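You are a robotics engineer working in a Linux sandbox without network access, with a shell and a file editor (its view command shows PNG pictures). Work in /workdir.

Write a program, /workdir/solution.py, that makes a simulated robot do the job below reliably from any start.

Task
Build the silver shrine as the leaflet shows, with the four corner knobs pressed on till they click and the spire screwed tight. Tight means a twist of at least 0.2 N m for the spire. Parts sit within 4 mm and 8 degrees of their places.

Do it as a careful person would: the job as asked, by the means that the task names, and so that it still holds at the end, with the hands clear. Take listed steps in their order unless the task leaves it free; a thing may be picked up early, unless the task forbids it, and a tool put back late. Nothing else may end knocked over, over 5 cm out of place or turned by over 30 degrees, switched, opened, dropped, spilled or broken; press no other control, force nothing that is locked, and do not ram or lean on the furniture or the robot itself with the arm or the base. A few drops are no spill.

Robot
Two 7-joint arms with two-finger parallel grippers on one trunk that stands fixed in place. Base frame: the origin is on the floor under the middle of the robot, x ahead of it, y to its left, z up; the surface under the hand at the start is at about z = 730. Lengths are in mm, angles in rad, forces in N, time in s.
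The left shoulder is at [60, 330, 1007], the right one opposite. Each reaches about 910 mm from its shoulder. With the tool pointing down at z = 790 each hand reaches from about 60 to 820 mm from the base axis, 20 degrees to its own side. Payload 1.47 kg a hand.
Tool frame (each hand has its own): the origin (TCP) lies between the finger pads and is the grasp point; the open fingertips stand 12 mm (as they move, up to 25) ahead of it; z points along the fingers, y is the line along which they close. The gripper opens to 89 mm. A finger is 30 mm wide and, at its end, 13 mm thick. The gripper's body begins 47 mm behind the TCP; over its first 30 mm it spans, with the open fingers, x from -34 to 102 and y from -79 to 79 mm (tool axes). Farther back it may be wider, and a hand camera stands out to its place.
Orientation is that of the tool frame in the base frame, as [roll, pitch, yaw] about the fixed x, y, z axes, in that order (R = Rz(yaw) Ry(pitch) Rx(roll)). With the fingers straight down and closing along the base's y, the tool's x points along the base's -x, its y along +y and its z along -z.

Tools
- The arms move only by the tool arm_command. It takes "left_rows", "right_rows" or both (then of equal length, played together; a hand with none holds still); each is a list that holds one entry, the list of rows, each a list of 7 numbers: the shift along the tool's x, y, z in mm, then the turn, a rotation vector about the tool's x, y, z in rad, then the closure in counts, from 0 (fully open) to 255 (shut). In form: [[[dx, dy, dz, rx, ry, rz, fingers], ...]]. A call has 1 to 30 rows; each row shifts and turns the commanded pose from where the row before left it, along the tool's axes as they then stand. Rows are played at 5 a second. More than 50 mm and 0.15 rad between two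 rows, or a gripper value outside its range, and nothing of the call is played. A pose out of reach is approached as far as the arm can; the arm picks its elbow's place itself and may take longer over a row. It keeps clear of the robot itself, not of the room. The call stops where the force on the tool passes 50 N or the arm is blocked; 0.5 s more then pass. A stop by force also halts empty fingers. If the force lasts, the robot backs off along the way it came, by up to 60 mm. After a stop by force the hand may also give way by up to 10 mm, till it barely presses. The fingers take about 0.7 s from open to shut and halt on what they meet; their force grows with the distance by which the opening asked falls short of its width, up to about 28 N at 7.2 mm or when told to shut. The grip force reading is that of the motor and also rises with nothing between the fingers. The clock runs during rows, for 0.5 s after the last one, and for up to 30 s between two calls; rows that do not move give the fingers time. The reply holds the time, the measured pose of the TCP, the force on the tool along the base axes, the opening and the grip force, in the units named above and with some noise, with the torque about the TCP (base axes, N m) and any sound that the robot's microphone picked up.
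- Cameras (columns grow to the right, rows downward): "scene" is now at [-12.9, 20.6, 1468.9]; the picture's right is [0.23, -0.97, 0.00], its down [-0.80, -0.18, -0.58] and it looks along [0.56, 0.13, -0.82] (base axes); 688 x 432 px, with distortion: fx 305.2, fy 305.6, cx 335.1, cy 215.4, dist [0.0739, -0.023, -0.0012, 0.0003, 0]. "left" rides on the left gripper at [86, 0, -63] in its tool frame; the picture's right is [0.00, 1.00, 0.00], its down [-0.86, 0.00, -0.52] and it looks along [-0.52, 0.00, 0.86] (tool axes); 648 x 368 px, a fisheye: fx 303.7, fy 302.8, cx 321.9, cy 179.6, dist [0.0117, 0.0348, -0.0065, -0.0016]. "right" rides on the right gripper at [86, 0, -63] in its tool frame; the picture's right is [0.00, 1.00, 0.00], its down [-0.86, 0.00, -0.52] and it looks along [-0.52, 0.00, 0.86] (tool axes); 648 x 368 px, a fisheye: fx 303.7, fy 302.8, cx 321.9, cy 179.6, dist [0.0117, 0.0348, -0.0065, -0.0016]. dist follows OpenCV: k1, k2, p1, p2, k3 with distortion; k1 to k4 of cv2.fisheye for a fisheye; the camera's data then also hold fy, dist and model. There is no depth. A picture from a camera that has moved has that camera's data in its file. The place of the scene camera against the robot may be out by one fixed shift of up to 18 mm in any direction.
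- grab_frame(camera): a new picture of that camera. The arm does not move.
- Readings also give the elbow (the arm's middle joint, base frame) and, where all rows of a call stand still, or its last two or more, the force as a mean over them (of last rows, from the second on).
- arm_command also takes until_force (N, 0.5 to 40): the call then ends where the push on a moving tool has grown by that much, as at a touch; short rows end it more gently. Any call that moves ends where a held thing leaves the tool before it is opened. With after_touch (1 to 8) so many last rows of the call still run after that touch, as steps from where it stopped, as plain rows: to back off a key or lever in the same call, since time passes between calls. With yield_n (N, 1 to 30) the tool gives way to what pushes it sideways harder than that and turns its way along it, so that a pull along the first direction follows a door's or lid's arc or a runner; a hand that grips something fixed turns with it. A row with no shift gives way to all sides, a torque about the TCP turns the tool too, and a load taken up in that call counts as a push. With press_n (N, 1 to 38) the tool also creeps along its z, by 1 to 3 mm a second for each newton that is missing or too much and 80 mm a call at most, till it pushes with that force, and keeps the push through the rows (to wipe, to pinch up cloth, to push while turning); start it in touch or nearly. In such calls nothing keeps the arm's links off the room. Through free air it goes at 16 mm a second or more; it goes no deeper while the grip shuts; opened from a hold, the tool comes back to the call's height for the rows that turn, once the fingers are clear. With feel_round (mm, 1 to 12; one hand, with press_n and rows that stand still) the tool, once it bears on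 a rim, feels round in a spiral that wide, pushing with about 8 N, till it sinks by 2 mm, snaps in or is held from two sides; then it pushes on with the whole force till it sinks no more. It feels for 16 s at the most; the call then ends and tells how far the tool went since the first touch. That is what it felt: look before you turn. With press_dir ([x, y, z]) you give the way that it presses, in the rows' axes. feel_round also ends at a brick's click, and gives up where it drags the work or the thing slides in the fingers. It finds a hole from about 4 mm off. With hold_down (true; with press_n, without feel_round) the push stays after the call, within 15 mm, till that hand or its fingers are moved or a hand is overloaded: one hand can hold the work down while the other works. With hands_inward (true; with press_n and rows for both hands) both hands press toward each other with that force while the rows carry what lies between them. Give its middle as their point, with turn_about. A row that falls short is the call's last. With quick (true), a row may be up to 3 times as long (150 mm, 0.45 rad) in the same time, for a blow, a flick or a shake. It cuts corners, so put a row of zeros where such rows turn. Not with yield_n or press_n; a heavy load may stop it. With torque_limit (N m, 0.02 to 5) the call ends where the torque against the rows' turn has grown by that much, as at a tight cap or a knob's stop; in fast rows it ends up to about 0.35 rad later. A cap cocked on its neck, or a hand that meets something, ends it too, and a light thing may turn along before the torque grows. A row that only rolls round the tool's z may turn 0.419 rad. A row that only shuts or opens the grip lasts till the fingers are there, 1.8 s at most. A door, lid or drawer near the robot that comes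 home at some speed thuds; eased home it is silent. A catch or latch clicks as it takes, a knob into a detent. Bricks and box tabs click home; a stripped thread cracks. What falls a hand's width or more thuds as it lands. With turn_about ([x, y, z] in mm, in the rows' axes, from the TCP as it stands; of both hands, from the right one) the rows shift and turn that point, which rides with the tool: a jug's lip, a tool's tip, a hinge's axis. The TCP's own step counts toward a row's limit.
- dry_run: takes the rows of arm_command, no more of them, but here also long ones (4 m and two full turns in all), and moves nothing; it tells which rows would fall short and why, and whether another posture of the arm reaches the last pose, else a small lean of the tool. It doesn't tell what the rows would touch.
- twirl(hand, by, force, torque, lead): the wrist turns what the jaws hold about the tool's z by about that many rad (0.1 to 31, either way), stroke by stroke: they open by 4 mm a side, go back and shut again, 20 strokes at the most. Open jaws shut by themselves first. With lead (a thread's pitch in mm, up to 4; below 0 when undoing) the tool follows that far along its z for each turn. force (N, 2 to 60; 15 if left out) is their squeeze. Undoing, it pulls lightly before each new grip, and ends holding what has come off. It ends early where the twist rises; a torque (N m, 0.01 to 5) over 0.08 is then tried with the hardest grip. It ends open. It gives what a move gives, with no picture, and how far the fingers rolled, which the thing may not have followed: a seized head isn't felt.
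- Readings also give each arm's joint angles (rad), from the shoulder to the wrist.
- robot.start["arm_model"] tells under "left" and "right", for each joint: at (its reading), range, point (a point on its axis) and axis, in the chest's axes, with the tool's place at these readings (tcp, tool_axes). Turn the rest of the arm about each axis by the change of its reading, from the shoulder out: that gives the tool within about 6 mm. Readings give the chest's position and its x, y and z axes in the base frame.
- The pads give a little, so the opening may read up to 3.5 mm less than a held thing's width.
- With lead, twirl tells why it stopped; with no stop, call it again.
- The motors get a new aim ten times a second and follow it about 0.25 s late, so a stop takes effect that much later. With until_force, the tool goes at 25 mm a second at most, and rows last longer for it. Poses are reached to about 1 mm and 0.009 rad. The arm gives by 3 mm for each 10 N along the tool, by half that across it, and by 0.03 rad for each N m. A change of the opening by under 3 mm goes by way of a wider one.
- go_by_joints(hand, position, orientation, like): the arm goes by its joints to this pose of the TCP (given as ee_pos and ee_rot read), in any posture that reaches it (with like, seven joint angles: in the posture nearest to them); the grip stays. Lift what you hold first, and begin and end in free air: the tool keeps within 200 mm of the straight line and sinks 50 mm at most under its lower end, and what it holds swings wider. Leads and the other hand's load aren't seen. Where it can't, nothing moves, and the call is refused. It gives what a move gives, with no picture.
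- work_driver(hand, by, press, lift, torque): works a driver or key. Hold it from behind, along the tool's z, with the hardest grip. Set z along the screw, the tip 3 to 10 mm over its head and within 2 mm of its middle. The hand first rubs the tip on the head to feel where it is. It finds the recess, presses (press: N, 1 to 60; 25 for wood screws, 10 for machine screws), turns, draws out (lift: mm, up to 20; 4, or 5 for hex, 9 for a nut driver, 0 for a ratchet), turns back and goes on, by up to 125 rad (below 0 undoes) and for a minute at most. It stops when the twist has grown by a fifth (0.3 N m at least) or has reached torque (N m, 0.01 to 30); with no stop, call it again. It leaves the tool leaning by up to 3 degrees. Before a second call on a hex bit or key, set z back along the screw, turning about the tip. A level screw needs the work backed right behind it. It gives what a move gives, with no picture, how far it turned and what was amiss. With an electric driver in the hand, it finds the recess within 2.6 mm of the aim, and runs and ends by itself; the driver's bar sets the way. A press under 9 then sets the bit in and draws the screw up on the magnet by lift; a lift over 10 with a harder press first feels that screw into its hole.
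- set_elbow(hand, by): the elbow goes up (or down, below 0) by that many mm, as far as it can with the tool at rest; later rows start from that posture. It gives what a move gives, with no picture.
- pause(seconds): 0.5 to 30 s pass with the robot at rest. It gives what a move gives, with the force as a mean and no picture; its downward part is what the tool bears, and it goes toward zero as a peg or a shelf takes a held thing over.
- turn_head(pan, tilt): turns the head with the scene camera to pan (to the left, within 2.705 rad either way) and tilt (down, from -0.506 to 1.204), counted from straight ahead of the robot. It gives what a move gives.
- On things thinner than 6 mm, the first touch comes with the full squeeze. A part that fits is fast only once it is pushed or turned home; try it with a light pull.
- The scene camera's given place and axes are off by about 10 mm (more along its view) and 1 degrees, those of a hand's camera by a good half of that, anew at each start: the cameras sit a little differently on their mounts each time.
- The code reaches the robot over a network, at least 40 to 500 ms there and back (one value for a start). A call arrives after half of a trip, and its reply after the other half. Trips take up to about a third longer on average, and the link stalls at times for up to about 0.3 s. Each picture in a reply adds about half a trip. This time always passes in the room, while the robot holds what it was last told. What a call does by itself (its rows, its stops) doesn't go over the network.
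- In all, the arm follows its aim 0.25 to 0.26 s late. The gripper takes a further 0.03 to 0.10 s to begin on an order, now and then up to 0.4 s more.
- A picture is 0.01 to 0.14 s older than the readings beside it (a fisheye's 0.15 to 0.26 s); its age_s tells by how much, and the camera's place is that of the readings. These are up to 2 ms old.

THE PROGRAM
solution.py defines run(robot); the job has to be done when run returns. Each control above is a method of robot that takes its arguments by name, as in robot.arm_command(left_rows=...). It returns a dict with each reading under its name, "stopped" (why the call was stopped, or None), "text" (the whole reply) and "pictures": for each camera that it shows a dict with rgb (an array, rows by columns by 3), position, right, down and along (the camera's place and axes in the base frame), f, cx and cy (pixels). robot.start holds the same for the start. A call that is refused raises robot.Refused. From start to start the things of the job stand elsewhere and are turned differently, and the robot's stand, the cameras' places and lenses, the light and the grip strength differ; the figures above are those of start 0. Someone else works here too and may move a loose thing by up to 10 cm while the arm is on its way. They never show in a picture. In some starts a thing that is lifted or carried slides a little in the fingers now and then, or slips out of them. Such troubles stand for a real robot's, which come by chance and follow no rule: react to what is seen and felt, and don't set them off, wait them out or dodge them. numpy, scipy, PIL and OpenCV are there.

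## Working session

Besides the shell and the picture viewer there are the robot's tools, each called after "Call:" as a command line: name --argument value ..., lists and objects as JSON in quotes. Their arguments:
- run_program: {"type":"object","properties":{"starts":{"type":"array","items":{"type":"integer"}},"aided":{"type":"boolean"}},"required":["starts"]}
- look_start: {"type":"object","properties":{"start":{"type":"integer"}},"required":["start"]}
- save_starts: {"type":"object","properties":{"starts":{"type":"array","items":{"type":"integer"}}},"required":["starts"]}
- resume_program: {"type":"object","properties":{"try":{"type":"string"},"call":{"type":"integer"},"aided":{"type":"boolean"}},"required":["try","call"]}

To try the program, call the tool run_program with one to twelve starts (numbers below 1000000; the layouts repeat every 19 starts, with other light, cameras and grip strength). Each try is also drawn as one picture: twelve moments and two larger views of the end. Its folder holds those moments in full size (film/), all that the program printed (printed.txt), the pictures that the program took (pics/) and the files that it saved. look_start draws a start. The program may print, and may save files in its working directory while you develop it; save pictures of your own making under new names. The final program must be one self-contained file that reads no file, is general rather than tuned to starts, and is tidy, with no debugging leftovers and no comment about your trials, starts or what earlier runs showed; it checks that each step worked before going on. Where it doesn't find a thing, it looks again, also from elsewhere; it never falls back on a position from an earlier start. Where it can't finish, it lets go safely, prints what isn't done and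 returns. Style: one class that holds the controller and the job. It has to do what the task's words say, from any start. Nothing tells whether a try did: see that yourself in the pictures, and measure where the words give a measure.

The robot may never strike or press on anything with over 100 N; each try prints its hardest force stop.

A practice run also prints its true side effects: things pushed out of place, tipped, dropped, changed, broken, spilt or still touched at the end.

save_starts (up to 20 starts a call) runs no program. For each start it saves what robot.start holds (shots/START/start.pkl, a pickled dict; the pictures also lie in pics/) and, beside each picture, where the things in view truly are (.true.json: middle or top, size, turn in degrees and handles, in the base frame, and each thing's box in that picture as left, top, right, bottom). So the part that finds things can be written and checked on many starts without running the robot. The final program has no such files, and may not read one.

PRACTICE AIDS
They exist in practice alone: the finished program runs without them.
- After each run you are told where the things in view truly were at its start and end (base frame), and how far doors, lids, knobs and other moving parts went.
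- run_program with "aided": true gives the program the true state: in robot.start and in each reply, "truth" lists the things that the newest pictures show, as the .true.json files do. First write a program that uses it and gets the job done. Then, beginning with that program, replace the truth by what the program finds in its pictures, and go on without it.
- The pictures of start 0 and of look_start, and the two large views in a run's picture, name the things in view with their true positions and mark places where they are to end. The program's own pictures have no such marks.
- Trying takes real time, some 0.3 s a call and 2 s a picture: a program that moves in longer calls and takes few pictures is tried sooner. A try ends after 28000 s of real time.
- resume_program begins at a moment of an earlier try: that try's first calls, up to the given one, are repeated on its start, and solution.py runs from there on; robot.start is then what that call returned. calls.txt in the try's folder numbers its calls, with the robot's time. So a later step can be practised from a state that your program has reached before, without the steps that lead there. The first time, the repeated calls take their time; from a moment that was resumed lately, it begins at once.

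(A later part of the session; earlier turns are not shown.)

```bash
cd /workdir; cat src/c_see.py; cat src/d_find.py
```

```text
    # ------------------------------------------------------------- the model

    def add(self, name, where, state, carrier=None):
        thing = Record(name=name, kind=KINDS[name], pose=where, state=state, carrier=carrier)
        self.things.append(thing)
        return thing

    def named(self, name, *states):
        return [t for t in self.things if t.name == name and (not states or t.state in states)]

    def update(self, thing, where):
        """Gives a thing a new pose; what it carries goes along."""
        change = where @ inv(thing.pose)
        thing.pose = where
        for other in self.things:
            if other.carrier is thing:
                self.update(other, change @ other.pose)

    def centre(self, thing):
        return apply(thing.pose, thing.kind.middle)

    def deck(self):
        """The plate that is uppermost on the shrine."""
        return (self.named("canopy", "mounted") or [self.platform])[0]

    def relief(self, *without):
        """Height map of the table with all known things on it but these."""
        relief = np.full(MAP_SHAPE, TABLE_Z, np.float32)
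        pieces = [apply(t.pose, piece) for t in self.things for piece in t.kind.pieces
                  if t.state not in ("held", "lost") and not any(t is w for w in without)]
        for piece in sorted(pieces, key=lambda p: p[:, 2].max()):
            corners = np.int32(np.rint(16 * (piece[:, :2] - MAP_CORNER)[:, ::-1]))
            cv2.fillConvexPoly(relief, cv2.convexHull(corners), float(piece[:, 2].max()), shift=4)
        return relief

    # ---------------------------------------------------------------- seeing

    def eye(self, view):
        """The camera's true pose for a picture."""
        return shifted(view.given, self.offsets[view.hand]) @ self.mounts[view.hand]

    def masked(self, view, pieces, grow):
        """A copy of a view in which these pieces, given in the base frame, count as not seen."""
        cover, before = np.zeros(view.rgb.shape[:2], np.uint8), inv(self.eye(view))
        for piece in pieces:
            points = apply(before, (piece[:, None] + piece[None, ::max(1, len(piece) // 8)]).reshape(-1, 3) / 2)
            points = np.vstack([points, apply(before, piece)])
            if points[:, 2].max() > 0:
                cv2.fillConvexPoly(cover, cv2.convexHull(np.int32(project(view.lens, points))), 255)
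        clear = np.minimum(view.masks["clear"], 255 - cv2.dilate(cover, np.ones((2 * grow + 1,) * 2)))
        return Record(**{**vars(view), "masks": {**view.masks, "clear": clear}})

    def votes(self, views, material, points):
        """For a two-dimensional array of points, the share of the views that show the material there."""
        total, count = 0, 0
        for view in views:
            pixels = project(view.lens, np.float32(apply(inv(self.eye(view)), points)))
            clear = sample(view.masks["clear"], pixels)
            total, count = total + clear * sample(view.masks[material], pixels), count + clear
        return np.float32(total / np.maximum(count, 1.5))

    def fit(self, shape, views, seen_by, sigma, spreads, relief=None):
        """Fits the numbers x so that the shape, at seen_by(x, view), lies on the pictures' edges.

        sigma is how far each number is expected to be from zero, spreads how
        many pixels from the shape an edge is looked for in each round.
        """
        count, sigma = len(sigma), np.array(sigma, float)
        x = np.zeros(count + len(views))
        for spread in spreads:
            rows, total = [np.zeros((0, len(x) + 3))], 0
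            for index, view in enumerate(views):
                seen = seen_by(x[:count] * sigma, view)
                nudged = np.array([seen_by((x[:count] + 1e-3 * e) * sigma, view) for e in np.eye(count)])
                parts = [(material, outline(pieces, seen)) for material, pieces in shape.skins.items()]
                if shape.holes is not None and spread < 4:
                    parts.append((None, shape.holes))
                for material, samples in parts:
                    total += len(samples)
                    if relief is not None:
                        eye = self.eye(view)
                        samples = samples[in_sight(relief, apply(eye @ seen, samples[:, :3]), eye[:3, 3])]
                    if not len(samples):
                        continue
                    pixels, normal, offset, strength, visible = find_edges(view, seen, samples, material, spread)
                    moved = samples[:, :3] @ nudged[:, :3, :3].transpose(0, 2, 1) + nudged[:, None, :3, 3]
                    slopes = np.zeros((len(samples), len(x)))
                    slopes[:, :count] = 1e3 * ((project(view.lens, moved) - pixels) * normal).sum(-1).T
                    slopes[:, count + index] = 0.7 if material else 0
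                    offset = offset - slopes[:, count:] @ x[count:]
                    rows.append(np.column_stack([slopes, offset, strength, np.full(len(offset), index)])[visible])
            rows = np.vstack(rows)
            slopes, (offset, strength, source) = rows[:, :-3], rows[:, -3:].T
            step = np.zeros(len(x))
            for _ in range(5):
                weight = strength / (1 + ((offset - slopes @ step) / (0.4 * spread)) ** 2)
                normal_matrix = slopes.T @ (slopes * weight[:, None]) + np.eye(len(x))
                step = np.linalg.solve(normal_matrix, slopes.T @ (weight * offset) - x)
            x += step
        support = strength * np.exp(-0.5 * ((offset - slopes @ step) / 0.8) ** 2)
        return Record(x=x[:count] * sigma, score=support.sum() / max(len(support), 0.3 * total, 1),
                      scores=[support[source == i].mean() if (source == i).sum() > 20 else np.nan
                              for i in range(len(views))])

    def refine(self, shape, guess, views, sigma, spreads=(6, 4, 2.5, 1.5, 1.2), relief=None, axes=np.eye(4)):
        """Fits a pose near the guess; sigma holds the shifts along and the turns about the axes."""
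        pivot = pose(apply(guess, shape.middle), axes[:3, :3])
        local = inv(pivot) @ guess
        before = {id(view): inv(self.eye(view)) @ pivot for view in views}
        result = self.fit(shape, views, lambda x, view: before[id(view)] @ twist(x) @ local, sigma, spreads, relief)
        result.pose = pivot @ twist(result.x) @ local
        return result

    def best_views(self, views, point, count, relief=None):
        """The views that show a point from nearest and from the most different sides."""
        offers = []
        for view in views:
            eye = self.eye(view)
            circle = project(view.lens, apply(inv(eye), point + ring(0, 0, 15)))
            if sample(view.masks["clear"], circle[None]).mean() > 0.8 and (
                    relief is None or in_sight(relief, point[None], eye[:3, 3])[0]):
                offers.append((view, eye[:3, 3] - point))
        chosen = []
        while offers and len(chosen) < count:
            worth = [min([norm(unit(ray) - unit(c[1])) for c in chosen] + [0.6]) / norm(ray) for _, ray in offers]
            chosen.append(offers.pop(np.argmax(worth)))
        return [view for view, _ in chosen]

    def scan(self, name, views, z, allowed=lambda point: True):
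        """Poses, the likeliest first, where a map at height z shows the kind's main rectangle."""
        shape, step = KINDS[name], 5
        corner = shape.skins[shape.material][0].max(0)
        x, y = np.mgrid[150:850:step, -550:700:step]
        votes = self.votes(views, shape.material, np.stack([x, y, np.full(x.shape, z)], -1))
        reach = int(norm(corner[:2]) + 20) // step
        u, v = step * np.mgrid[-reach:reach + 1, -reach:reach + 1]
        yaws, responses = np.arange(0, np.pi, 12 / norm(corner)), []
        for yaw in yaws:
            beyond = np.maximum(abs(u * np.cos(yaw) + v * np.sin(yaw)) - corner[0],
                                abs(v * np.cos(yaw) - u * np.sin(yaw)) - corner[1])
            inner, outer = beyond < 0, (beyond > 5) & (beyond < 22)
            responses.append(cv2.filter2D(votes, -1, np.float32(inner / inner.sum() - outer / outer.sum()),
                                          borderType=cv2.BORDER_CONSTANT))
        response, yaw = np.max(responses, 0), yaws[np.argmax(responses, 0)]
        peaks = np.argwhere((response == cv2.dilate(response, np.ones((21, 21)))) & (response > 0.25))
        peaks = [(i, j) for i, j in peaks if allowed(np.array([x[i, j], y[i, j], z]))]
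        return [pose((x[i, j], y[i, j], z - corner[2]), yaw[i, j] + flip)
                for i, j in sorted(peaks, key=lambda p: -response[p[0], p[1]])[:3]
                for flip in (0, np.pi)[:3 - shape.turns]]

    def spots(self, shape, views, mask, known):
        """Points, the likeliest first, where the views' masks agree on a lump that is none of the known pieces."""
        step = 3
        x, y = np.meshgrid(*[np.arange(m - r, m + r, step) for m, r in zip(self.tray.pose[:2, 3], (260, 500))],
                           indexing="ij")
        floor, size = heights(self.relief(), np.stack([x, y], -1)), min(np.median(shape.size), 45) / step
        floor = cv2.erode(floor, np.ones((3, 3)))
        views = [self.masked(view, known, 3) for view in views]
        levels, responses = np.arange(TABLE_Z + 8, self.deck().pose[2, 3] + 80, 7), []
        for z in levels:
            votes = self.votes(views, mask, np.stack([x, y, np.full(x.shape, z)], -1))
            lump = cv2.GaussianBlur(votes, (0, 0), size / 4) - 0.7 * cv2.GaussianBlur(votes, (0, 0), size)
            responses.append(lump * (z > floor + 1) * (z < floor + max(36, 0.7 * shape.size.max())))
        response, z = np.max(responses, 0), levels[np.argmax(responses, 0)]
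        response = np.float32(response * (response > 0.12))
        if shape.size.max() > 60:
            response = cv2.GaussianBlur(response ** 4, (0, 0), shape.size.max() / (5 * step)) ** 0.25
        peaks = np.argwhere((response == cv2.dilate(response, np.ones((7, 7)))) & (response > 0.05))
        points = [np.array([x[i, j], y[i, j], z[i, j]]) for i, j in sorted(peaks, key=lambda p: -response[p[0], p[1]])]
        return sorted(points, key=lambda point: sum(norm((point - blank)[:2]) < 25 for blank in self.blanks))

    def recognise(self, shape, point, reach, views, relief):
        """Poses, the likeliest first, in which a part that rests near a point matches the pictures' edges."""
        grid = np.mgrid[-reach:reach:3.0, -reach:reach:3.0, :1].reshape(3, -1).T
        grid = point + grid[norm(grid, axis=1) < reach]
        maps = [edge_maps(view, shape.material) * (view.masks["clear"] > 0) for view in views]
        befores, outlines, offers = [inv(self.eye(view)) for view in views], {}, []
        for attitude in attitudes(shape):
            centred = attitude @ pose(-shape.middle)
            spots, score = resting(relief, grid, apply(centred, shape.points)), 0
            for view, edges, before in zip(views, maps, befores):
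                seen = before @ shifted(centred, point)
                side = tuple(np.rint(5 * unit(inv(seen)[:3, 3] - shape.middle)))
                if side not in outlines:
                    samples = outline(shape.skins[shape.material], seen)
                    outlines[side] = samples[::len(samples) // 48 + 1]
                samples = outlines[side]
                normals = crossings(view, seen, samples)[2]
                directions = np.rint(bearing(normals.T) * 8 / np.pi).astype(int) % 16
                pixels = project(view.lens, np.float32(apply(before, spots[:, None] + apply(centred, samples[:, :3]))))
                pixels = np.clip(np.rint(pixels).astype(int), 0, np.array(edges.shape[:0:-1]) - 1)
                score = score + edges[directions, pixels[..., 1], pixels[..., 0]].sum(1) / max(len(samples), 1)
            offers.append((score.max(), shifted(centred, spots[score.argmax()])))
        return [where for _, where in sorted(offers, key=lambda offer: -offer[0])]

    def fit_with_mounts(self, shape, guess, views, spreads, apart=0.0):
        """Fits a level thing's place with the errors of the cameras' mounts and of the arms against each other."""
        def errors(x, hand):
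            return SIDE[hand] * np.r_[x[4:6], 0], self.mounts[hand] @ twist(x[6:12] if hand == "left" else x[12:])

        def seen_by(x, view):
            offset, mount = errors(x, view.hand)
            return inv(shifted(view.given, offset) @ mount) @ guess @ pose(x[:3], x[3])

        sigma = [10, 10, 0.1, 0.05, apart, apart] + 2 * [5, 5, 5, 0.006, 0.006, 0.006]
        result = self.fit(shape, views, seen_by, sigma, spreads)
        result.pose = guess @ pose(result.x[:3], result.x[3])
        result.offsets, result.mounts = ({hand: errors(result.x, hand)[i] for hand in SIDE} for i in (0, 1))
        return result

    # --------------------------------------------------------------- finding

    def photograph(self, hand):
        self.command("pause", seconds=0.5)
        view = read_picture(self.robot.grab_frame(camera=hand)["pictures"][hand], hand)
        view.tool = self.tcp(hand)
        view.hands = [apply(self.tcp(h), piece) for h in SIDE for piece in finger_pieces(min(self.width(h), OPEN))]
        view.hands += [apply(self.tcp(h) @ part.hold, piece) for h, part in self.held.items() if part
                       for piece in part.kind.pieces]
        return self.masked(view, view.hands, 4) if self.calibrated else view

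    def viewpoint(self, hand, point, heading, distance, pitch):
        """A tool pose, clear and in reach, whose camera sees the point from about that side and distance."""
        body, relief = self.body(hand), self.relief()
        wide, mark = widened(relief, 20) + 25, np.r_[point[:2], max(point[2], heights(relief, point))]
        options = itertools.product((0, 0.3, -0.3, 0.6, -0.6, 1.0, -1.0), (0, 0.35, -0.3, 0.65), (0, 40, 80, 140, 200))
        for turn, lean, more in sorted(options, key=lambda o: abs(o[0]) + abs(o[1]) * (1 + 4 * pitch) + o[2] / 150):
            frame = downward(point, heading + turn, pitch + lean) @ pose(-CAMERA - (distance + more) * GAZE)
            if (above(wide, apply(frame, body)) and in_sight(relief, mark[None], apply(frame, CAMERA))[0]
                    and self.strain(hand, frame, relief) < np.inf):
                return frame
        return None

    def look_at(self, hand, point, turns, distance, pitch=0.0):
        """Pictures of a point from several sides, which are counted from the side away from the shoulder."""
        self.park(OTHER[hand])
        if self.held[hand] is None and self.opening[hand] < 70:
            self.jaws(hand, 70)
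        views = []
        for turn in turns:
            frame = self.viewpoint(hand, point, self.outward(hand, point) + turn, distance, pitch)
            if frame is not None and self.follow(hand, frame):
                views.append(self.photograph(hand))
        if self.held[hand] is None:
            self.recent += views
        return views

    def survey(self, turn=0.0):
        """Pictures of the whole table from high above."""
        views = []
        for hand, spots in (("left", ((400, 380, -0.3), (600, 280, 0.3), (480, 120, 0))),
                            ("right", ((480, -50, 0), (600, -230, -0.3), (400, -330, 0.3)))):
            self.park(OTHER[hand])
            if self.held[hand] is None and self.opening[hand] < OPEN:
                self.jaws(hand, OPEN)
            for x, y, heading in spots:
                if self.follow(hand, downward((x, y, MAT_Z), heading + turn, 0.5) @ pose(-CAMERA - 430 * GAZE)):
                    views.append(self.photograph(hand))
        return views

    def on_tray(self, point, margin):
        return (abs(apply(inv(self.tray.pose), point)[:2]) < TRAY_HALF + margin).all()

    def locate_plate(self, name, views, z, *without):
        """The best fit of the platform or the canopy with its top at height z, or None."""
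        shape, relief = KINDS[name], self.relief(*without) if self.calibrated else None
        others = [t.pose for t in self.things if t.name in ("platform", "canopy") and t.state == "loose"
                  and not any(t is w for w in without)]
        fits = []
        for guess in self.scan(name, views, z, lambda p: self.on_tray(p, 20)
                               and all(norm(p[:2] - other[:2, 3]) > 100 for other in others)):
            best = self.best_views(views, apply(guess, shape.middle), 6)
            fits += [self.refine(shape, guess @ pose((0, y, 0)), best, (10, 10, 0.5, 0.003, 0.003, 0.08),
                                 (14, 8, 5, 3, 2, 1.5), relief) for y in (-12, 12) if best]
        fit = max(fits, key=lambda f: f.score, default=None)
        return fit if fit and fit.score > 0.15 else None

    def explore(self):
        """Finds the tray and the platform, calibrates the cameras on them and finds all else."""
        for turn in (0, 0.5, -0.5):
            views = self.survey(turn)
            fits = [self.fit_with_mounts(KINDS["tray"], guess, views, (16, 10, 6, 4, 2.5, 1.5))
                    for guess in self.scan("tray", views, MAT_Z)[:2]]
            tray = max(fits, key=lambda f: f.score, default=None)
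            if tray is None or tray.score < 0.25:
                continue
            self.things, self.mounts = [], tray.mounts
            self.add("trunk", np.eye(4), "fixed")
            self.tray = self.add("tray", tray.pose, "fixed")
            for name, places in RACKS.items():
                for place in places:
                    self.add(name, tray.pose @ place, "racked", self.tray)
            self.add("leaflet", self.locate_leaflet(views), "fixed")
            platform = self.locate_plate("platform", views, MAT_Z + PLATFORM_HEIGHT)
            if platform is None:
                continue
            self.platform = self.add("platform", platform.pose, "loose")
            close = self.calibrate()
            if close:
                views = [self.masked(view, view.hands, 4) for view in views + close]
                tray = self.refine(KINDS["tray"], tray.pose, views[:-len(close)], LEVEL, relief=self.relief(self.tray))
                self.update(self.tray, levelled(tray.pose, MAT_Z))
                for name, count in LOOSE.items():
                    for _ in range(count):
                        self.add(name, None, "lost")
                self.find_lost(views)
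                return
        raise RuntimeError("the tray or the platform was not found")

    def locate_leaflet(self, views):
        """The leaflet stands behind the tray."""
        fits = [self.refine(KINDS["leaflet"], self.tray.pose @ pose((x, 220, TABLE_Z - MAT_Z)), views,
                            (30, 15, 0.01, 0.001, 0.001, 0.06), (20, 12, 8, 5, 3, 2)) for x in (-80, -20, 40, 100)]
        return max(fits, key=lambda f: f.score).pose

    def calibrate(self):
        """Finds how both cameras sit, from pictures of the platform; returns these, or None."""
        middle, views = self.platform.pose[:3, 3], []
        for hand in ("right", "left"):
            self.park(OTHER[hand])
            for turn, pitch, height, ahead, aside in CALIBRATION_POSES:
                frame = downward(middle + height * UP, self.outward(hand, middle) + SIDE[hand] * turn, pitch)
                frame = shifted(frame, (frame[:3, 0] * (ahead - 90 * pitch) + frame[:3, 1] * aside) * (1, 1, 0))
                if self.posture(hand, frame) is not None and self.follow(hand, frame):
                    views.append(self.photograph(hand))
        fit = self.fit_with_mounts(KINDS["platform"], self.platform.pose, views, (14, 9, 6, 4, 2.5, 1.5, 1.2, 1.2), 1)
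        if np.nanmin(fit.scores) < 0.08 or fit.score < 0.2:
            return None
        self.mounts, self.offsets, self.calibrated = fit.mounts, fit.offsets, True
        self.update(self.platform, fit.pose)
        return views

    def move_shrine(self, where, share=1.0):
        """Moves the model of the shrine that share of the way to where its deck was seen."""
        deck = self.deck()
        change = inv(deck.pose) @ levelled(where, deck.pose[2, 3])
        moved = deck.pose @ pose(share * change[:3, 3], share * bearing(change[:, 0]))
        self.update(self.platform, moved @ inv(deck.pose) @ self.platform.pose)

    def track_shrine(self, views):
        """Finds the shrine in these pictures; returns how far it has moved, or None if they do not show it."""
        deck = self.deck()
        relief, old = self.relief(deck), deck.pose
        fit, wider = (self.refine(deck.kind, old, views, (5, 5, 0.4, 0.002, 0.002, 0.04), spreads, relief)
                      for spreads in ((2.5, 1.5, 1.2), (9, 6, 4, 2.5, 1.5, 1.2)))
        anywhere = self.locate_plate(deck.name, views, old[2, 3] + deck.kind.pieces[0][:, 2].max(),
                                     self.platform, *[t for t in self.things if t.state == "mounted"])
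        if anywhere and anywhere.pose[:3, 0] @ old[:3, 0] > 0:
            anywhere = self.refine(deck.kind, anywhere.pose, views, LEVEL, (2.5, 1.5, 1.2), relief)
            wider = max(wider, anywhere, key=lambda f: f.score)
        if wider.score > 1.25 * fit.score:
            fit = wider
        if fit.score < 0.15:
            return None
        self.move_shrine(fit.pose, 0.6 if near(fit.pose, old, 1.5, 0.01) else 1)
        return norm((fit.pose - old)[:2, 3])

    def measure_shrine(self, hand, count=1):
        """Measures where the shrine stands from straight above, with more pictures if it has moved."""
        deck, views = self.deck(), []
        for turn in (0, 1.6, -1.6):
            views += self.look_at(hand, deck.pose[:3, 3], [turn], 270, OVERHEAD)
            moved = self.track_shrine(views) if len(views) >= count else None
            if moved is not None and (moved < 1.5 or len(views) > 2):
                return
        for turn in (0, 0.5, -0.5):
            self.track_shrine(self.survey(turn))
            views = self.look_at(hand, deck.pose[:3, 3], (-1.6, 0, 1.6), 270, OVERHEAD)
            if views and self.track_shrine(views) is not None:
                return
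        raise RuntimeError(f"the {deck.name} was not found again")

    def settle(self, shape, guess, views, relief, spreads=(6, 4, 2.5, 1.5, 1.2)):
        """Fits a loose part freely; if it may stand upright or lie flat on what is under it, it is taken to."""
        fit = self.refine(shape, guess, views, (4, 4, 4, 0.15, 0.15, 0.15), spreads, relief)
        if shape.reversible and tilt(fit.pose) > QUARTER:
            fit.pose = fit.pose @ pose(2 * shape.middle, (np.pi, 0, 0))
        top = fit.pose[:3, 2] if shape.stands else fit.pose[:3, 1] * np.sign(fit.pose[2, 1])
        if top[2] > 0.97 and (shape.stands or shape.turns == 2):
            middle, turn = apply(fit.pose, shape.middle), unit(np.cross(top, UP)) * np.arccos(min(top[2], 1))
            flat = pose(middle, rot(turn) @ fit.pose[:3, :3]) @ pose(-shape.middle)
            sunk = np.median(heights(relief, middle + ring(0, 0, 2))) - apply(flat, shape.points)[:, 2].min()
            level = self.refine(shape, shifted(flat, sunk * UP), views, LEVEL, (4, 2.5, 1.5, 1.2), relief)
            if level.score > 0.85 * fit.score or near(level.pose, fit.pose, 3.5, 0.1):
                return level
        return fit

    def homes(self, name):
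        """The poses in the racks and on the shrine where a part of this kind can sit and none is known to."""
        poses = [self.tray.pose @ place for place in RACKS.get(name, [])]
        poses += [self.deck().pose @ place for part, base, places in STEPS for place in places
                  if part == name and base == self.deck().name]
        return [p for p in poses if not any(near(p, t.pose, 8, 4) for t in self.named(name, "racked", "mounted"))]

    def identify(self, name, point, views, relief, tries, reach=0):
        """The best fit of a kind of part to a lump seen near a point, however it may lie."""
        shape = KINDS[name]
        views = self.best_views(views, np.r_[point[:2], max(point[2], heights(relief, point)) + 5], 5, relief)
        if len(views) < 2:
            return Record(score=0)
        reach = max(reach, 8 + 0.1 * shape.size.max() + 0.4 * (shape.size.max() - np.median(shape.size)))
        fits = [self.settle(shape, guess, views, relief)
                for guess in self.recognise(shape, point, reach, views[:3], relief)[:tries]]
        fits += [self.refine(shape, home, views, (1, 1, 1, 0.02, 0.02, 0.02), (2.5, 1.5, 1.2), relief)
                 for home in self.homes(name) if norm((home[:3, 3] - point)[:2]) < reach]
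        fit = max(fits, key=lambda f: f.score)
        if not shape.turns:
            fit.pose = pose(fit.pose[:3, 3], bearing(fit.pose[:, 2])) @ pose(turn=(0, tilt(fit.pose), 0))
        return fit

    def find_lost(self, views):
        """Finds in these pictures what it can of the parts whose place is not known."""
        for canopy in self.named("canopy", "lost"):
            fit = self.locate_plate("canopy", views, MAT_Z + 12)
            if fit:
                canopy.pose, canopy.state = fit.pose, "loose"
        for material in ("red", "silver", "gold"):
            lost = [t for t in self.things if t.state == "lost" and t.kind.material == material]
            if not lost:
                continue
            names, relief, offers = sorted({t.name for t in lost}), self.relief(), []
            smallest = min((t.kind for t in lost), key=lambda shape: shape.size.prod())
            known = [apply(t.pose, piece) for t in self.things if t.state not in ("held", "lost")
                     for piece in t.kind.skins.get(material, [])]
            for point in self.spots(smallest, views, material, known)[:len(lost) + 4]:
                offers += [(name, self.identify(name, point, views, relief, 3)) for name in names]
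                if len(lost) == 1 and offers[-1][1].score > 0.25:
                    break
            for name, fit in sorted(offers, key=lambda offer: -offer[1].score):
                parts = self.named(name, "lost")
                if parts and fit.score > 0.15 and self.vacant(apply(fit.pose, KINDS[name].middle)):
                    parts[0].pose, parts[0].state = fit.pose, "seen"

    def vacant(self, point):
        """Whether no known part has its middle at this point."""
        return all(norm(self.centre(t) - point) > 14 for t in self.things if t.state not in ("held", "lost"))

    def examine(self, part, point):
        """Looks at a point from close by and from three sides, to see whether and just how a part lies there."""
        views = self.look_at(self.nearest(point), point, (-1.9, 0, 1.9), 150 + part.kind.size.max() / 2)
        fit = self.identify(part.name, point, views, self.relief(part), 6, 35 * (part.state == "lost"))
        part.state = "lost"
        if fit.score > 0.17 and self.vacant(apply(fit.pose, part.kind.middle)):
            part.pose, part.state = fit.pose, "loose"
        else:
            self.blanks.append(point)

    def retrace(self, part):
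        """Looks for a part that has slipped out: where it was taken, and where the last pictures have changed."""
        before, self.recent, part.state = self.recent[:1] + self.recent[1:][-3:], [], "lost"
        for earlier in before:
            self.park(OTHER[earlier.hand])
            self.jaws(earlier.hand, 70)
            if self.follow(earlier.hand, earlier.tool):
                self.recent.append(self.photograph(earlier.hand))
                self.recent[-1].masks["changed"] = changes(self.recent[-1], earlier)
        points = [self.centre(part)]
        if self.recent:
            spots = self.spots(part.kind, self.recent, "changed", [apply(part.pose, p) for p in part.kind.pieces])
            stayed = self.refine(part.kind, part.pose, self.recent, LEVEL, (2.5, 1.5), self.relief()).score > 0.2
            points = points + spots[:3] if stayed else spots[:3] + points
        for point in points:
            if part.state == "lost":
                self.examine(part, point)

    def seek(self, part, turn):
        """Looks for a lost part around where it was last, then all over the table."""
        views = []
        if part.pose is not None:
            point = np.r_[self.centre(part)[:2], MAT_Z + 20]
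            views = self.look_at(self.nearest(point), point, turn + np.array([-2.2, -0.7, 0.7, 2.2]), 280)
            self.find_lost(views)
        if part.state == "lost":
            self.find_lost(views + self.survey(turn))
```

```bash
cd /workdir; cat src/e_plan.py; cat dev/kin.py; cat dev/res.sh dev/sn.py dev/lg.py dev/ed.py dev/rv.py
```

```text
    # -------------------------------------------------------------- planning

    def crowding(self, reliefs, tool, narrow, wide):
        """A cost for how near the hand comes to things on its way to a pose; infinite if it touches."""
        points = apply(tool, hand_points(narrow, min(wide, OPEN)))
        if approach(tool)[2] < 0.995:
            points = np.vstack([points, points[::2] + 20 * approach(tool)])
        allowance = 0.15 * (points[:, 2] - points[:, 2].min())
        cells, least = cell_of(points), np.inf
        for relief, (margin, cost) in zip(reliefs[::-1], MARGINS[::-1]):
            if (points[:, 2] - np.minimum(margin, allowance) < relief[cells] + 0.5).any():
                break
            least = cost
        return least

    def strain(self, hand, tool, relief):
        """A cost for how near to its limits the arm is at a tool pose; infinite if it cannot be there."""
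        key = (hand, *np.rint(tool[:3, 3] / 8), *np.rint(30 * tool[:3, 1:3].ravel()))
        if key not in self.postures:
            self.postures[key] = self.posture(hand, tool)
        angles = self.postures[key]
        if angles is None or not above(relief, self.arm_points(hand, angles)):
            return np.inf
        snags = sum(hand == other and near(tool, where, 45, 0.3) for other, where in self.snags)
        return (0.1 * abs(angles[6]) + 3 * max(0, abs(angles[6]) - 2.5) + 4 * max(0, 0.85 - angles[3])
                + 2 * max(0, 0.5 - abs(angles[5])) + 3 * snags)

    def rater(self, shape, ends, parts):
        """A function that rates a grip, by its number, on a part at one of these poses.

        The parts stand at the first of the poses. The function returns each
        hand's cost by heading, and the spare opening to use by heading.
        """
        @functools.lru_cache(None)
        def reliefs(index):
            relief = self.relief(*parts[index:index + 1])
            return [widened(relief, margin) for margin, _ in MARGINS]

        @functools.lru_cache(None)
        def rate(end, number):
            hold, maps = shape.grips[number], reliefs(min(end, len(parts)))
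            tools = ends[end] @ hold.tools
            costs, spares = np.full((2, len(tools)), np.inf), np.zeros(len(tools))
            corners = np.vstack(finger_pieces(hold.width))
            for i, tool in enumerate(tools):
                if slant(tool) == np.inf or not above(maps[-1], apply(tool, corners)):
                    continue
                cost, spares[i] = min((self.crowding(maps, tool, hold.width, hold.width + spare) + extra, spare)
                                      for spare, extra in ((18, 0), (8, 0.6)))
                if cost < np.inf:
                    costs[:, i] = [cost + slant(tool) + self.strain(hand, tool, maps[0])
                                   + self.strain(hand, shifted(tool, 50 * approach(tool)), maps[0]) for hand in SIDE]
            return costs, spares

        return rate

    def plan_carry(self, parts, base, places, uses):
        """Chooses which part one hand carries to which place next, and how; None if none can."""
        shape = parts[0].kind
        ends = [part.pose for part in parts] + [base.pose @ place for place in places]
        rate, plans, costs = self.rater(shape, ends, parts), {}, np.full((len(parts), len(places)), 1e3)
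        for i, j in np.ndindex(costs.shape):
            bounds = [hold.cost + slant(ends[i] @ hold.tools).min() + slant(ends[len(parts) + j] @ hold.tools).min()
                      if hold.use in uses else np.inf for hold in shape.grips]
            for number in np.argsort(bounds):
                if bounds[number] > costs[i, j] - 0.4:
                    break
                hold, (taking, spares) = shape.grips[number], rate(i, number)
                if bounds[number] - slant(ends[i] @ hold.tools).min() + taking.min() > costs[i, j] - 0.2:
                    continue
                putting, rooms = rate(len(parts) + j, number)
                turn = hold.headings[:, None] - hold.headings
                total = hold.cost + taking[:, :, None] + putting[:, None] + mismatch(shape, turn)
                h, a, b = np.unravel_index(total.argmin(), total.shape)
                if total[h, a, b] < costs[i, j]:
                    costs[i, j], hand = total[h, a, b], list(SIDE)[h]
                    plans[i, j] = Record(part=parts[i], base=base, place=places[j], cost=costs[i, j], meeting=None,
                                         target=places[j] @ pose(turn=turn[b, a]),
                                         take=Record(hand=hand, grip=hold, tool=hold.tools[a], spare=spares[a]),
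                                         put=Record(hand=hand, grip=hold, tool=hold.tools[a], spare=rooms[b]))
        return plans.get(min(zip(*linear_sum_assignment(costs)), key=lambda pair: costs[pair]))

    def stations(self, shape):
        """Roomy points on the mat, beside the tray and on the canopy, where a part could be put down."""
        relief = self.relief()
        room = 4 * cv2.distanceTransform(np.uint8(abs(relief - self.tray.pose[2, 3]) < 1)[::4, ::4], cv2.DIST_L2, 5)
        points = [apply(self.tray.pose, (470, -30, TABLE_Z - MAT_Z))]
        points += [apply(canopy.pose, (x, 0, 12)) for canopy in self.named("canopy", "mounted") for x in (-62, 62)]
        for _ in range(4):
            i, j = np.unravel_index(room.argmax(), room.shape)
            points.append(np.r_[MAP_CORNER + (4 * i, 4 * j), self.tray.pose[2, 3]])
            cv2.circle(room, (int(j), int(i)), 25, 0, -1)
        return [p for p in points if abs(heights(relief, p + ring(0, 0, shape.size.max() / 2 + 4)) - p[2]).max() < 1.5]

    def meeting(self, take, put):
        """A pose in the air where both hands can grip a part at once in these ways; None if there is none."""
        gap = inv(take.tool) @ put.tool
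        points = hand_points(put.grip.width, put.grip.width + put.spare)[::2]
        if any(in_hand(apply(pose((0, 0, a)) @ gap @ pose((0, 0, -b)), points), take.grip.width, 3)
               for a, b in ((0, 0), (0, 25), (25, 0), (0, 50), (50, 0))):
            return None
        across = unit(take.tool[:3, 2] - put.tool[:3, 2])
        aligned = pose(turn=Rotation.align_vectors([(0, -SIDE[take.hand], 0)], [across])[0].as_matrix())
        relief = widened(self.relief(), 20) + 25
        for z, y in itertools.product((900, 970, 1040, 1110), (0, 100, -100)):
            offers = []
            for roll in around(12):
                where = pose((430, y, z), (0, roll, 0)) @ aligned
                tools = [(move.hand, where @ move.tool @ pose((0, 0, -back))) for move in (take, put) for back in (0, 80)]
                if all(slant(tool) < np.inf and above(relief, apply(tool, points)) for _, tool in tools):
                    offers.append((sum(self.strain(hand, tool, relief) + slant(tool) for hand, tool in tools), where))
            cost, where = min(offers, key=lambda offer: offer[0], default=(np.inf, None))
            if cost < np.inf:
                return where
        return None

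    def plan_handover(self, part, base, places):
        """Chooses how one hand takes a part and gives it to the other, which mounts it; None if they cannot."""
        shape = part.kind
        rate = self.rater(shape, [part.pose] + [base.pose @ place for place in places], [part])
        takes, puts = [], []
        for (number, hold), (h, hand) in itertools.product(enumerate(shape.grips), enumerate(SIDE)):
            costs, spares = rate(0, number)
            takes += [Record(hand=hand, grip=hold, tool=hold.tools[a], spare=spares[a], cost=hold.cost + costs[h, a])
                      for a in np.argsort(costs[h])[:2] if costs[h, a] < np.inf]
            for j in range(len(places)) if hold.use == "mount" and abs(hold.lean) < 0.5 else ():
                costs, spares = rate(1 + j, number)
                b = costs[h].argmin()
                puts += [Record(hand=hand, grip=hold, tool=tool, spare=spares[b], cost=hold.cost + costs[h, b],
                                place=places[j], turn=hold.headings[b] - heading)
                         for tool, heading in zip(hold.tools, hold.headings)
                         if costs[h, b] + mismatch(shape, hold.headings[b] - heading) < np.inf]
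        pairs = [(take, put) for take in takes for put in puts if take.hand != put.hand
                 and take.tool[:3, 2] @ put.tool[:3, 2] < 0.3]
        for take, put in sorted(pairs, key=lambda pair: pair[0].cost + pair[1].cost)[:1500]:
            where = self.meeting(take, put)
            if where is not None:
                return Record(part=part, base=base, place=put.place, cost=take.cost + put.cost, meeting=where,
                              target=put.place @ pose(turn=put.turn), take=take, put=put)
        return None

    def plan_regrip(self, part, upright):
        """Chooses how a part is put down where it can be gripped better, upright or as it lies; None if it cannot."""
        shape, poses = part.kind, []
        for point in self.stations(shape):
            if upright:
                poses.append(pose(point))
            elif point[2] < MAT_Z + 5 and norm((point - self.centre(part))[:2]) > 30:
                for turn in (2.4, -2.4):
                    lying = pose(turn=turn - bearing(part.pose[:, 2])) @ pose(turn=part.pose[:3, :3]) @ pose(-shape.middle)
                    poses.append(shifted(lying, point - apply(lying, shape.points)[:, 2].min() * UP))
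        if not poses:
            return None
        return self.plan_carry([part], self.tray, [inv(self.tray.pose) @ where for where in poses],
                               ("mount", "stand") if upright else ("mount", "stand", "pass"))

    def slides(self, part):
        """Shifts, the best first, that take a part along what it lies on to where it has more room."""
        relief, points = self.relief(part), apply(part.pose, part.kind.points)
        floor, passable = points[:, 2].min(), cv2.erode(relief, np.ones((5, 5)))
        room = np.minimum(cv2.distanceTransform(np.uint8(relief < floor + 5), cv2.DIST_L2, 5), 35)
        room = room + 0.3 * np.minimum(cv2.distanceTransform(np.uint8(relief < floor + 70), cv2.DIST_L2, 5), 90)
        offers = []
        for direction in ring(0, 0, 1, corners=24):
            way = [np.zeros(3)]
            while len(way) < 26 and above(passable, points + way[-1] + 5 * direction + 2 * UP) and (
                    heights(relief, self.centre(part) + way[-1] + 5 * direction + ring(0, 0, 14)) > floor - 5).all():
                way.append(way[-1] + 5 * direction)
            rooms = heights(room, np.array(way)[:, None] + points)
            gains = rooms.min(1) + rooms.mean(1) - 0.5 * np.arange(len(way))
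            offers.append((gains.max() - gains[0], way[gains.argmax()]))
        return [shift for gain, shift in sorted(offers, key=lambda offer: -offer[0]) if gain > 3]

    def plan_drag(self, part):
        """Chooses how shut fingertips slide a part that cannot be gripped; None if they cannot."""
        relief, body, middle = widened(self.relief(part), 2), hand_points(0, 0), self.centre(part)
        surface, tips = self.relief(), body[body[:, 2] > fingertip(0) - 10]
        spots = middle + np.vstack([np.zeros(3), *[ring(0, 0, radius, corners=8) for radius in (4, 8, 16)]])
        touches = []
        for heading, lean in itertools.product(around(12), LEANS[:9]):
            frame = downward((0, 0, 0), heading, lean)
            frame = frame @ pose((15 * np.sign(lean), 0, -fingertip(0)))
            for spot in resting(surface, spots, apply(frame, tips)):
                tool = shifted(frame, spot)
                if spot[2] < middle[2] + 25 and above(relief + 1.5, apply(tool, tips)):
                    touches.append((norm((spot - middle)[:2]) / 3 + slant(tool), tool))
        touches.sort(key=lambda touch: touch[0])
        for shift, (_, tool) in itertools.product(self.slides(part)[:6], touches[:400]):
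            way = [shifted(tool, share * shift) for share in np.linspace(0, 1, 8)]
            if all(above(relief, apply(frame, body)) for frame in way):
                costs = {hand: sum(self.strain(hand, frame, relief) for frame in (shifted(tool, 50 * UP), tool, way[-1]))
                         for hand in SIDE}
                if min(costs.values()) < 9:
                    return Record(part=part, hand=min(costs, key=costs.get), tool=tool, shift=shift)
        return None

    def plan(self, parts, base, places):
        """The next move of one of the parts: to its place if it can go there, else to where it can be regripped."""
        plan = self.plan_carry(parts, base, places, ("mount",))
        for part in parts:
            plan = (plan or part.kind.stands and self.plan_regrip(part, True) or self.plan_handover(part, base, places)
                    or tilt(part.pose) > 0.5 and self.plan_regrip(part, False))
        return plan or None

"""kinematic dry run of the whole job on a saved layout"""
from off import *
from model15 import MODEL
class Rb:
    Refused=ValueError
    start={'arm_model':MODEL,'chest position':[0,0,1007.1],'chest axes':np.eye(3).tolist()}
class Kin(ShrineBuilder):
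    def __init__(s,world):
        super().__init__(Rb); s.calibrated=True; s.out=[]; s.calls=0; s.w={h:0 for h in SIDE}
        s.add('trunk',np.eye(4),'fixed')
        for n,T,st in world: s.add(n,T,st)
        s.tray=s.named('tray')[0]; s.platform=s.named('platform')[0]
        for h in SIDE: s.set(h,s.rest_pose(h)); s.state[h+'_width']=OPEN
    def set(s,h,T,q=None):
        s.state[h+'_ee_pos']=T[:3,3]; s.state[h+'_ee_rot']=Rotation.from_matrix(T[:3,:3]).as_euler('xyz')
        q=s.posture(h,T) if q is None else q
        if q is None: s.out.append('NOIK %s %s'%(h,np.round(T[:3,3])))
        else: s.state[h+'_joint angles']=q
    def command(s,tool,**k):
        s.calls+=1; s.state['text']='torque asked for'
        if tool=='go_by_joints': s.set(k['hand'],pose(k['position'],Rotation.from_euler('xyz',k['orientation']).as_matrix()),np.array(k['like']))
        if tool=='arm_command':
            for h in SIDE:
                if h+'_rows' in k:
                    T=s.tcp(h)
                    for r in k[h+'_rows'][0]: T=T@twist(np.array(r[:6]))
                    s.set(h,T); s.state[h+'_width']=s.opening[h] or s.w[h]
            if k.get('until_force')==4: return 'touch'
    def photograph(s,hand): return Record()
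    def track_shrine(s,views): return 0
    def refine(s,shape,guess,*a,**k): return Record(pose=guess,score=1,scores=[1])
    def settle(s,shape,guess,*a,**k): return Record(pose=guess,score=1,scores=[1])
    def examine(s,p,a): p.state='loose'
    def sink(s,hand,goal,*a): s.line(hand,goal); return True
    def click(s,h): pass
    def close_on(s,part,move,tool): s.w[move.hand]=move.grip.width; return super().close_on(part,move,tool)
    def plan(s,*a,**k):
        t=time.time(); p=super().plan(*a,**k)
        if p: s.out.append('%s%s%.1f%s%s%s%s'%(p.part.name[:3],p.take.hand[0].upper(),p.cost,'' if not p.take.grip.lean else '/%.2f'%p.take.grip.lean,'>ST' if p.base is s.tray else '','>HO' if p.meeting is not None else '','(%ds)'%(time.time()-t) if time.time()-t>5 else ''))
        else: raise LookupError('no plan %s (%ds)'%(a[0][0].name,time.time()-t))
        return p
    def seek(s,*a): raise LookupError('lost')
    def brace(s,h,c):
        s.w[h]=0; r=super().brace(h,c); s.out.append('brace %s'%np.round(s.joints(h),1)); return r
    def mount(s,name,*a):
        try: super().mount(name,*a)
        except (RuntimeError,LookupError) as e:
            s.out.append('FAIL %s'%e); s.held={h:None for h in SIDE}
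if __name__=='__main__':
  for n in map(int,sys.argv[1:]):
    t0=time.time(); b=Kin(pickle.load(open(f'/workdir/data/world{n}.pkl','rb')))
    b.explore=lambda:None; b.run(); print(n,'%.0fs'%(time.time()-t0),' '.join(b.out),flush=True)
#!/bin/sh
# res.sh RUN SNAPNUMBER "python statements on d"
cd /workdir; f=$(ls runs/$1/snap_$2_*.pkl)
printf "def run(robot):\n    d=Dev.restore(robot,'/workdir/$f')\n    $3\n    go(d)\n" > /tmp/res.py; sh dev/build.sh /tmp/res.py
"""plan from a snapshot, offline"""
from kin import *
def snap(run,tag=None,n=None):
    F=sorted(glob.glob(f'/workdir/runs/{run}/snap_*'),key=lambda f:int(f.split('snap_')[1].split('_')[0]))
    f=[f for f in F if (n is None or f'snap_{n}_' in f) and (tag is None or tag in f)][-1]; d=pickle.load(open(f,'rb'))
    b=Kin([(t['name'],t['pose'],t['state']) for t in d['things'] if t['name']!='trunk']); b.arms=d['arms']; b.chest=d['chest']
    for t,u in zip(b.things[1:],[t for t in d['things'] if t['name']!='trunk']):
        if t.state=='seen': t.state='loose'
        if u.get('place') is not None: t.place=[p for n,_,P in STEPS if n==t.name for p in P if np.allclose(p,u['place'])][0]
    return b
def step(name): return [(base,P) for n,base,P in STEPS if n==name][0]
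if __name__=='__main__':
    b=snap('022_start105'); part=b.named('vase','loose')[0]; P=step('vase')[1]
    t=time.time(); p=b.plan_carry([part],b.platform,P,('mount',)); print(time.time()-t,p and (p.cost,p.take.hand,p.take.grip.lean,p.take.grip.height))
    t=time.time(); p=b.plan_handover(part,b.platform,P); print(time.time()-t,p and (p.cost,p.take.hand,p.take.grip.lean,p.take.grip.height,p.put.grip.lean,p.meeting))
    print({k:len(v.grips) for k,v in KINDS.items()})
"""show only what is out of the ordinary in the logs of a run"""
import sys,re,glob,numpy as np
def vec(s): return np.array([float(x) for x in s.split()])
for d in sorted(glob.glob(f'/workdir/runs/{sys.argv[1]}*')):
    try: L=open(d+'/log.txt').read().split('\n')
    except OSError: continue
    print('==',d.split('/')[-1]); plan=None; shown=0; lim=int(sys.argv[2]) if len(sys.argv)>2 else 25
    for l in L:
        w=l.split(); 
        if len(w)<3: continue
        k=w[2]; V=[vec(x) for x in re.findall(r'\[([-\d. na]+)\]',l)]; show=True
        if k=='PLAN':
            plan=re.sub(r' cpu.*','',l); show='STATION' in l or 'HANDOVER' in l or 'lean 0.00' not in l or float(w[6])>3; l=plan
            if show: plan=None
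        elif k in('mounts',): show=float(w[5])<0.12
        elif k=='found': show='MISSING' in l or int(w[0])>120
        elif k=='HEARD': show='snap' not in l
        elif k=='check': show='BAD' in l
        elif k=='examine': show='lost' in l or float(w[6])<0.2 or 'TRUE?' in l or ('TRUE' in l and abs(V[-1]).max()>2) or ' t0 ' not in l
        elif k=='inspect': show='False' in l or float(w[5])<0.17 or ('TRUE ' in l and abs(V[-1]).max()>1.7)
        elif k=='glance': show='False' in l or abs(V[0]).max()>1.3
        elif k=='track': show='False' in l or abs(V[1]).max()>1.3
        elif k=='sink': show='False' in l or V[0][2]>2 or abs(V[0][:2]).max()>2
        elif k=='twirl': show='stopped' in l
        if show and (shown<lim or k=='END'):
            if plan and k!='END': print('  ('+plan[:110]+')'); plan=None
            print(' ',l[:190]); shown+=1
import os; os.chdir('/workdir')
def edit(p,*pairs):
    s=open(p).read()
    for a,b in pairs:
        assert s.count(a)==1,(p,a,s.count(a)); s=s.replace(a,b)
    open(p,'w').write(s)
def between(p,a,b,new):
    s=open(p).read(); i=s.index(a); j=s.index(b,i) if b else len(s); open(p,'w').write(s[:i]+new+s[j:])
"""replay helpers: rebuild a builder from a saved picture"""
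from off import *
def shot(run,n):
    f=glob.glob(f'/workdir/runs/{run}*/p{n:03d}_*.pkl')[0]
    P,offs,st,mounts,things=pickle.load(open(f,"rb"))
    b=blank(); b.offsets=offs or b.offsets; b.mounts=mounts; b.state=st; b.held={h:None for h in SIDE}; b.calibrated=True
    v=read_picture(P,'left' if '_left' in f else 'right'); v.state=st; v.file=f
    for name,T,state,hold in things:
        t=b.add(name,T,state); t.hold=hold
        if state=='held': b.held[v.hand]=t
    b.tray=(b.named('tray') or [None])[0]
    if b.named('platform'): b.platform=b.named('platform')[0]
    v.hands=[apply(b.tcp(h),p) for h in SIDE for p in finger_pieces(min(b.width(h),OPEN))]
    v.hands+=[apply(b.tcp(h)@t.hold,p) for h,t in b.held.items() if t for p in t.kind.pieces]
    return b,b.masked(v,v.hands,4)
def tile(ims,out,cols,w=640):
    ims=[cv2.resize(i,None,fx=min(w/i.shape[1],w*.75/i.shape[0]),fy=min(w/i.shape[1],w*.75/i.shape[0]),interpolation=cv2.INTER_AREA) for i in ims]
    H=max(i.shape[0] for i in ims); R=-(-len(ims)//cols); o=np.zeros((R*H,cols*w,3),np.uint8)
    for k,i in enumerate(ims): o[k//cols*H:k//cols*H+i.shape[0],k%cols*w:k%cols*w+i.shape[1]]=i
    cv2.imwrite(out,o)
```

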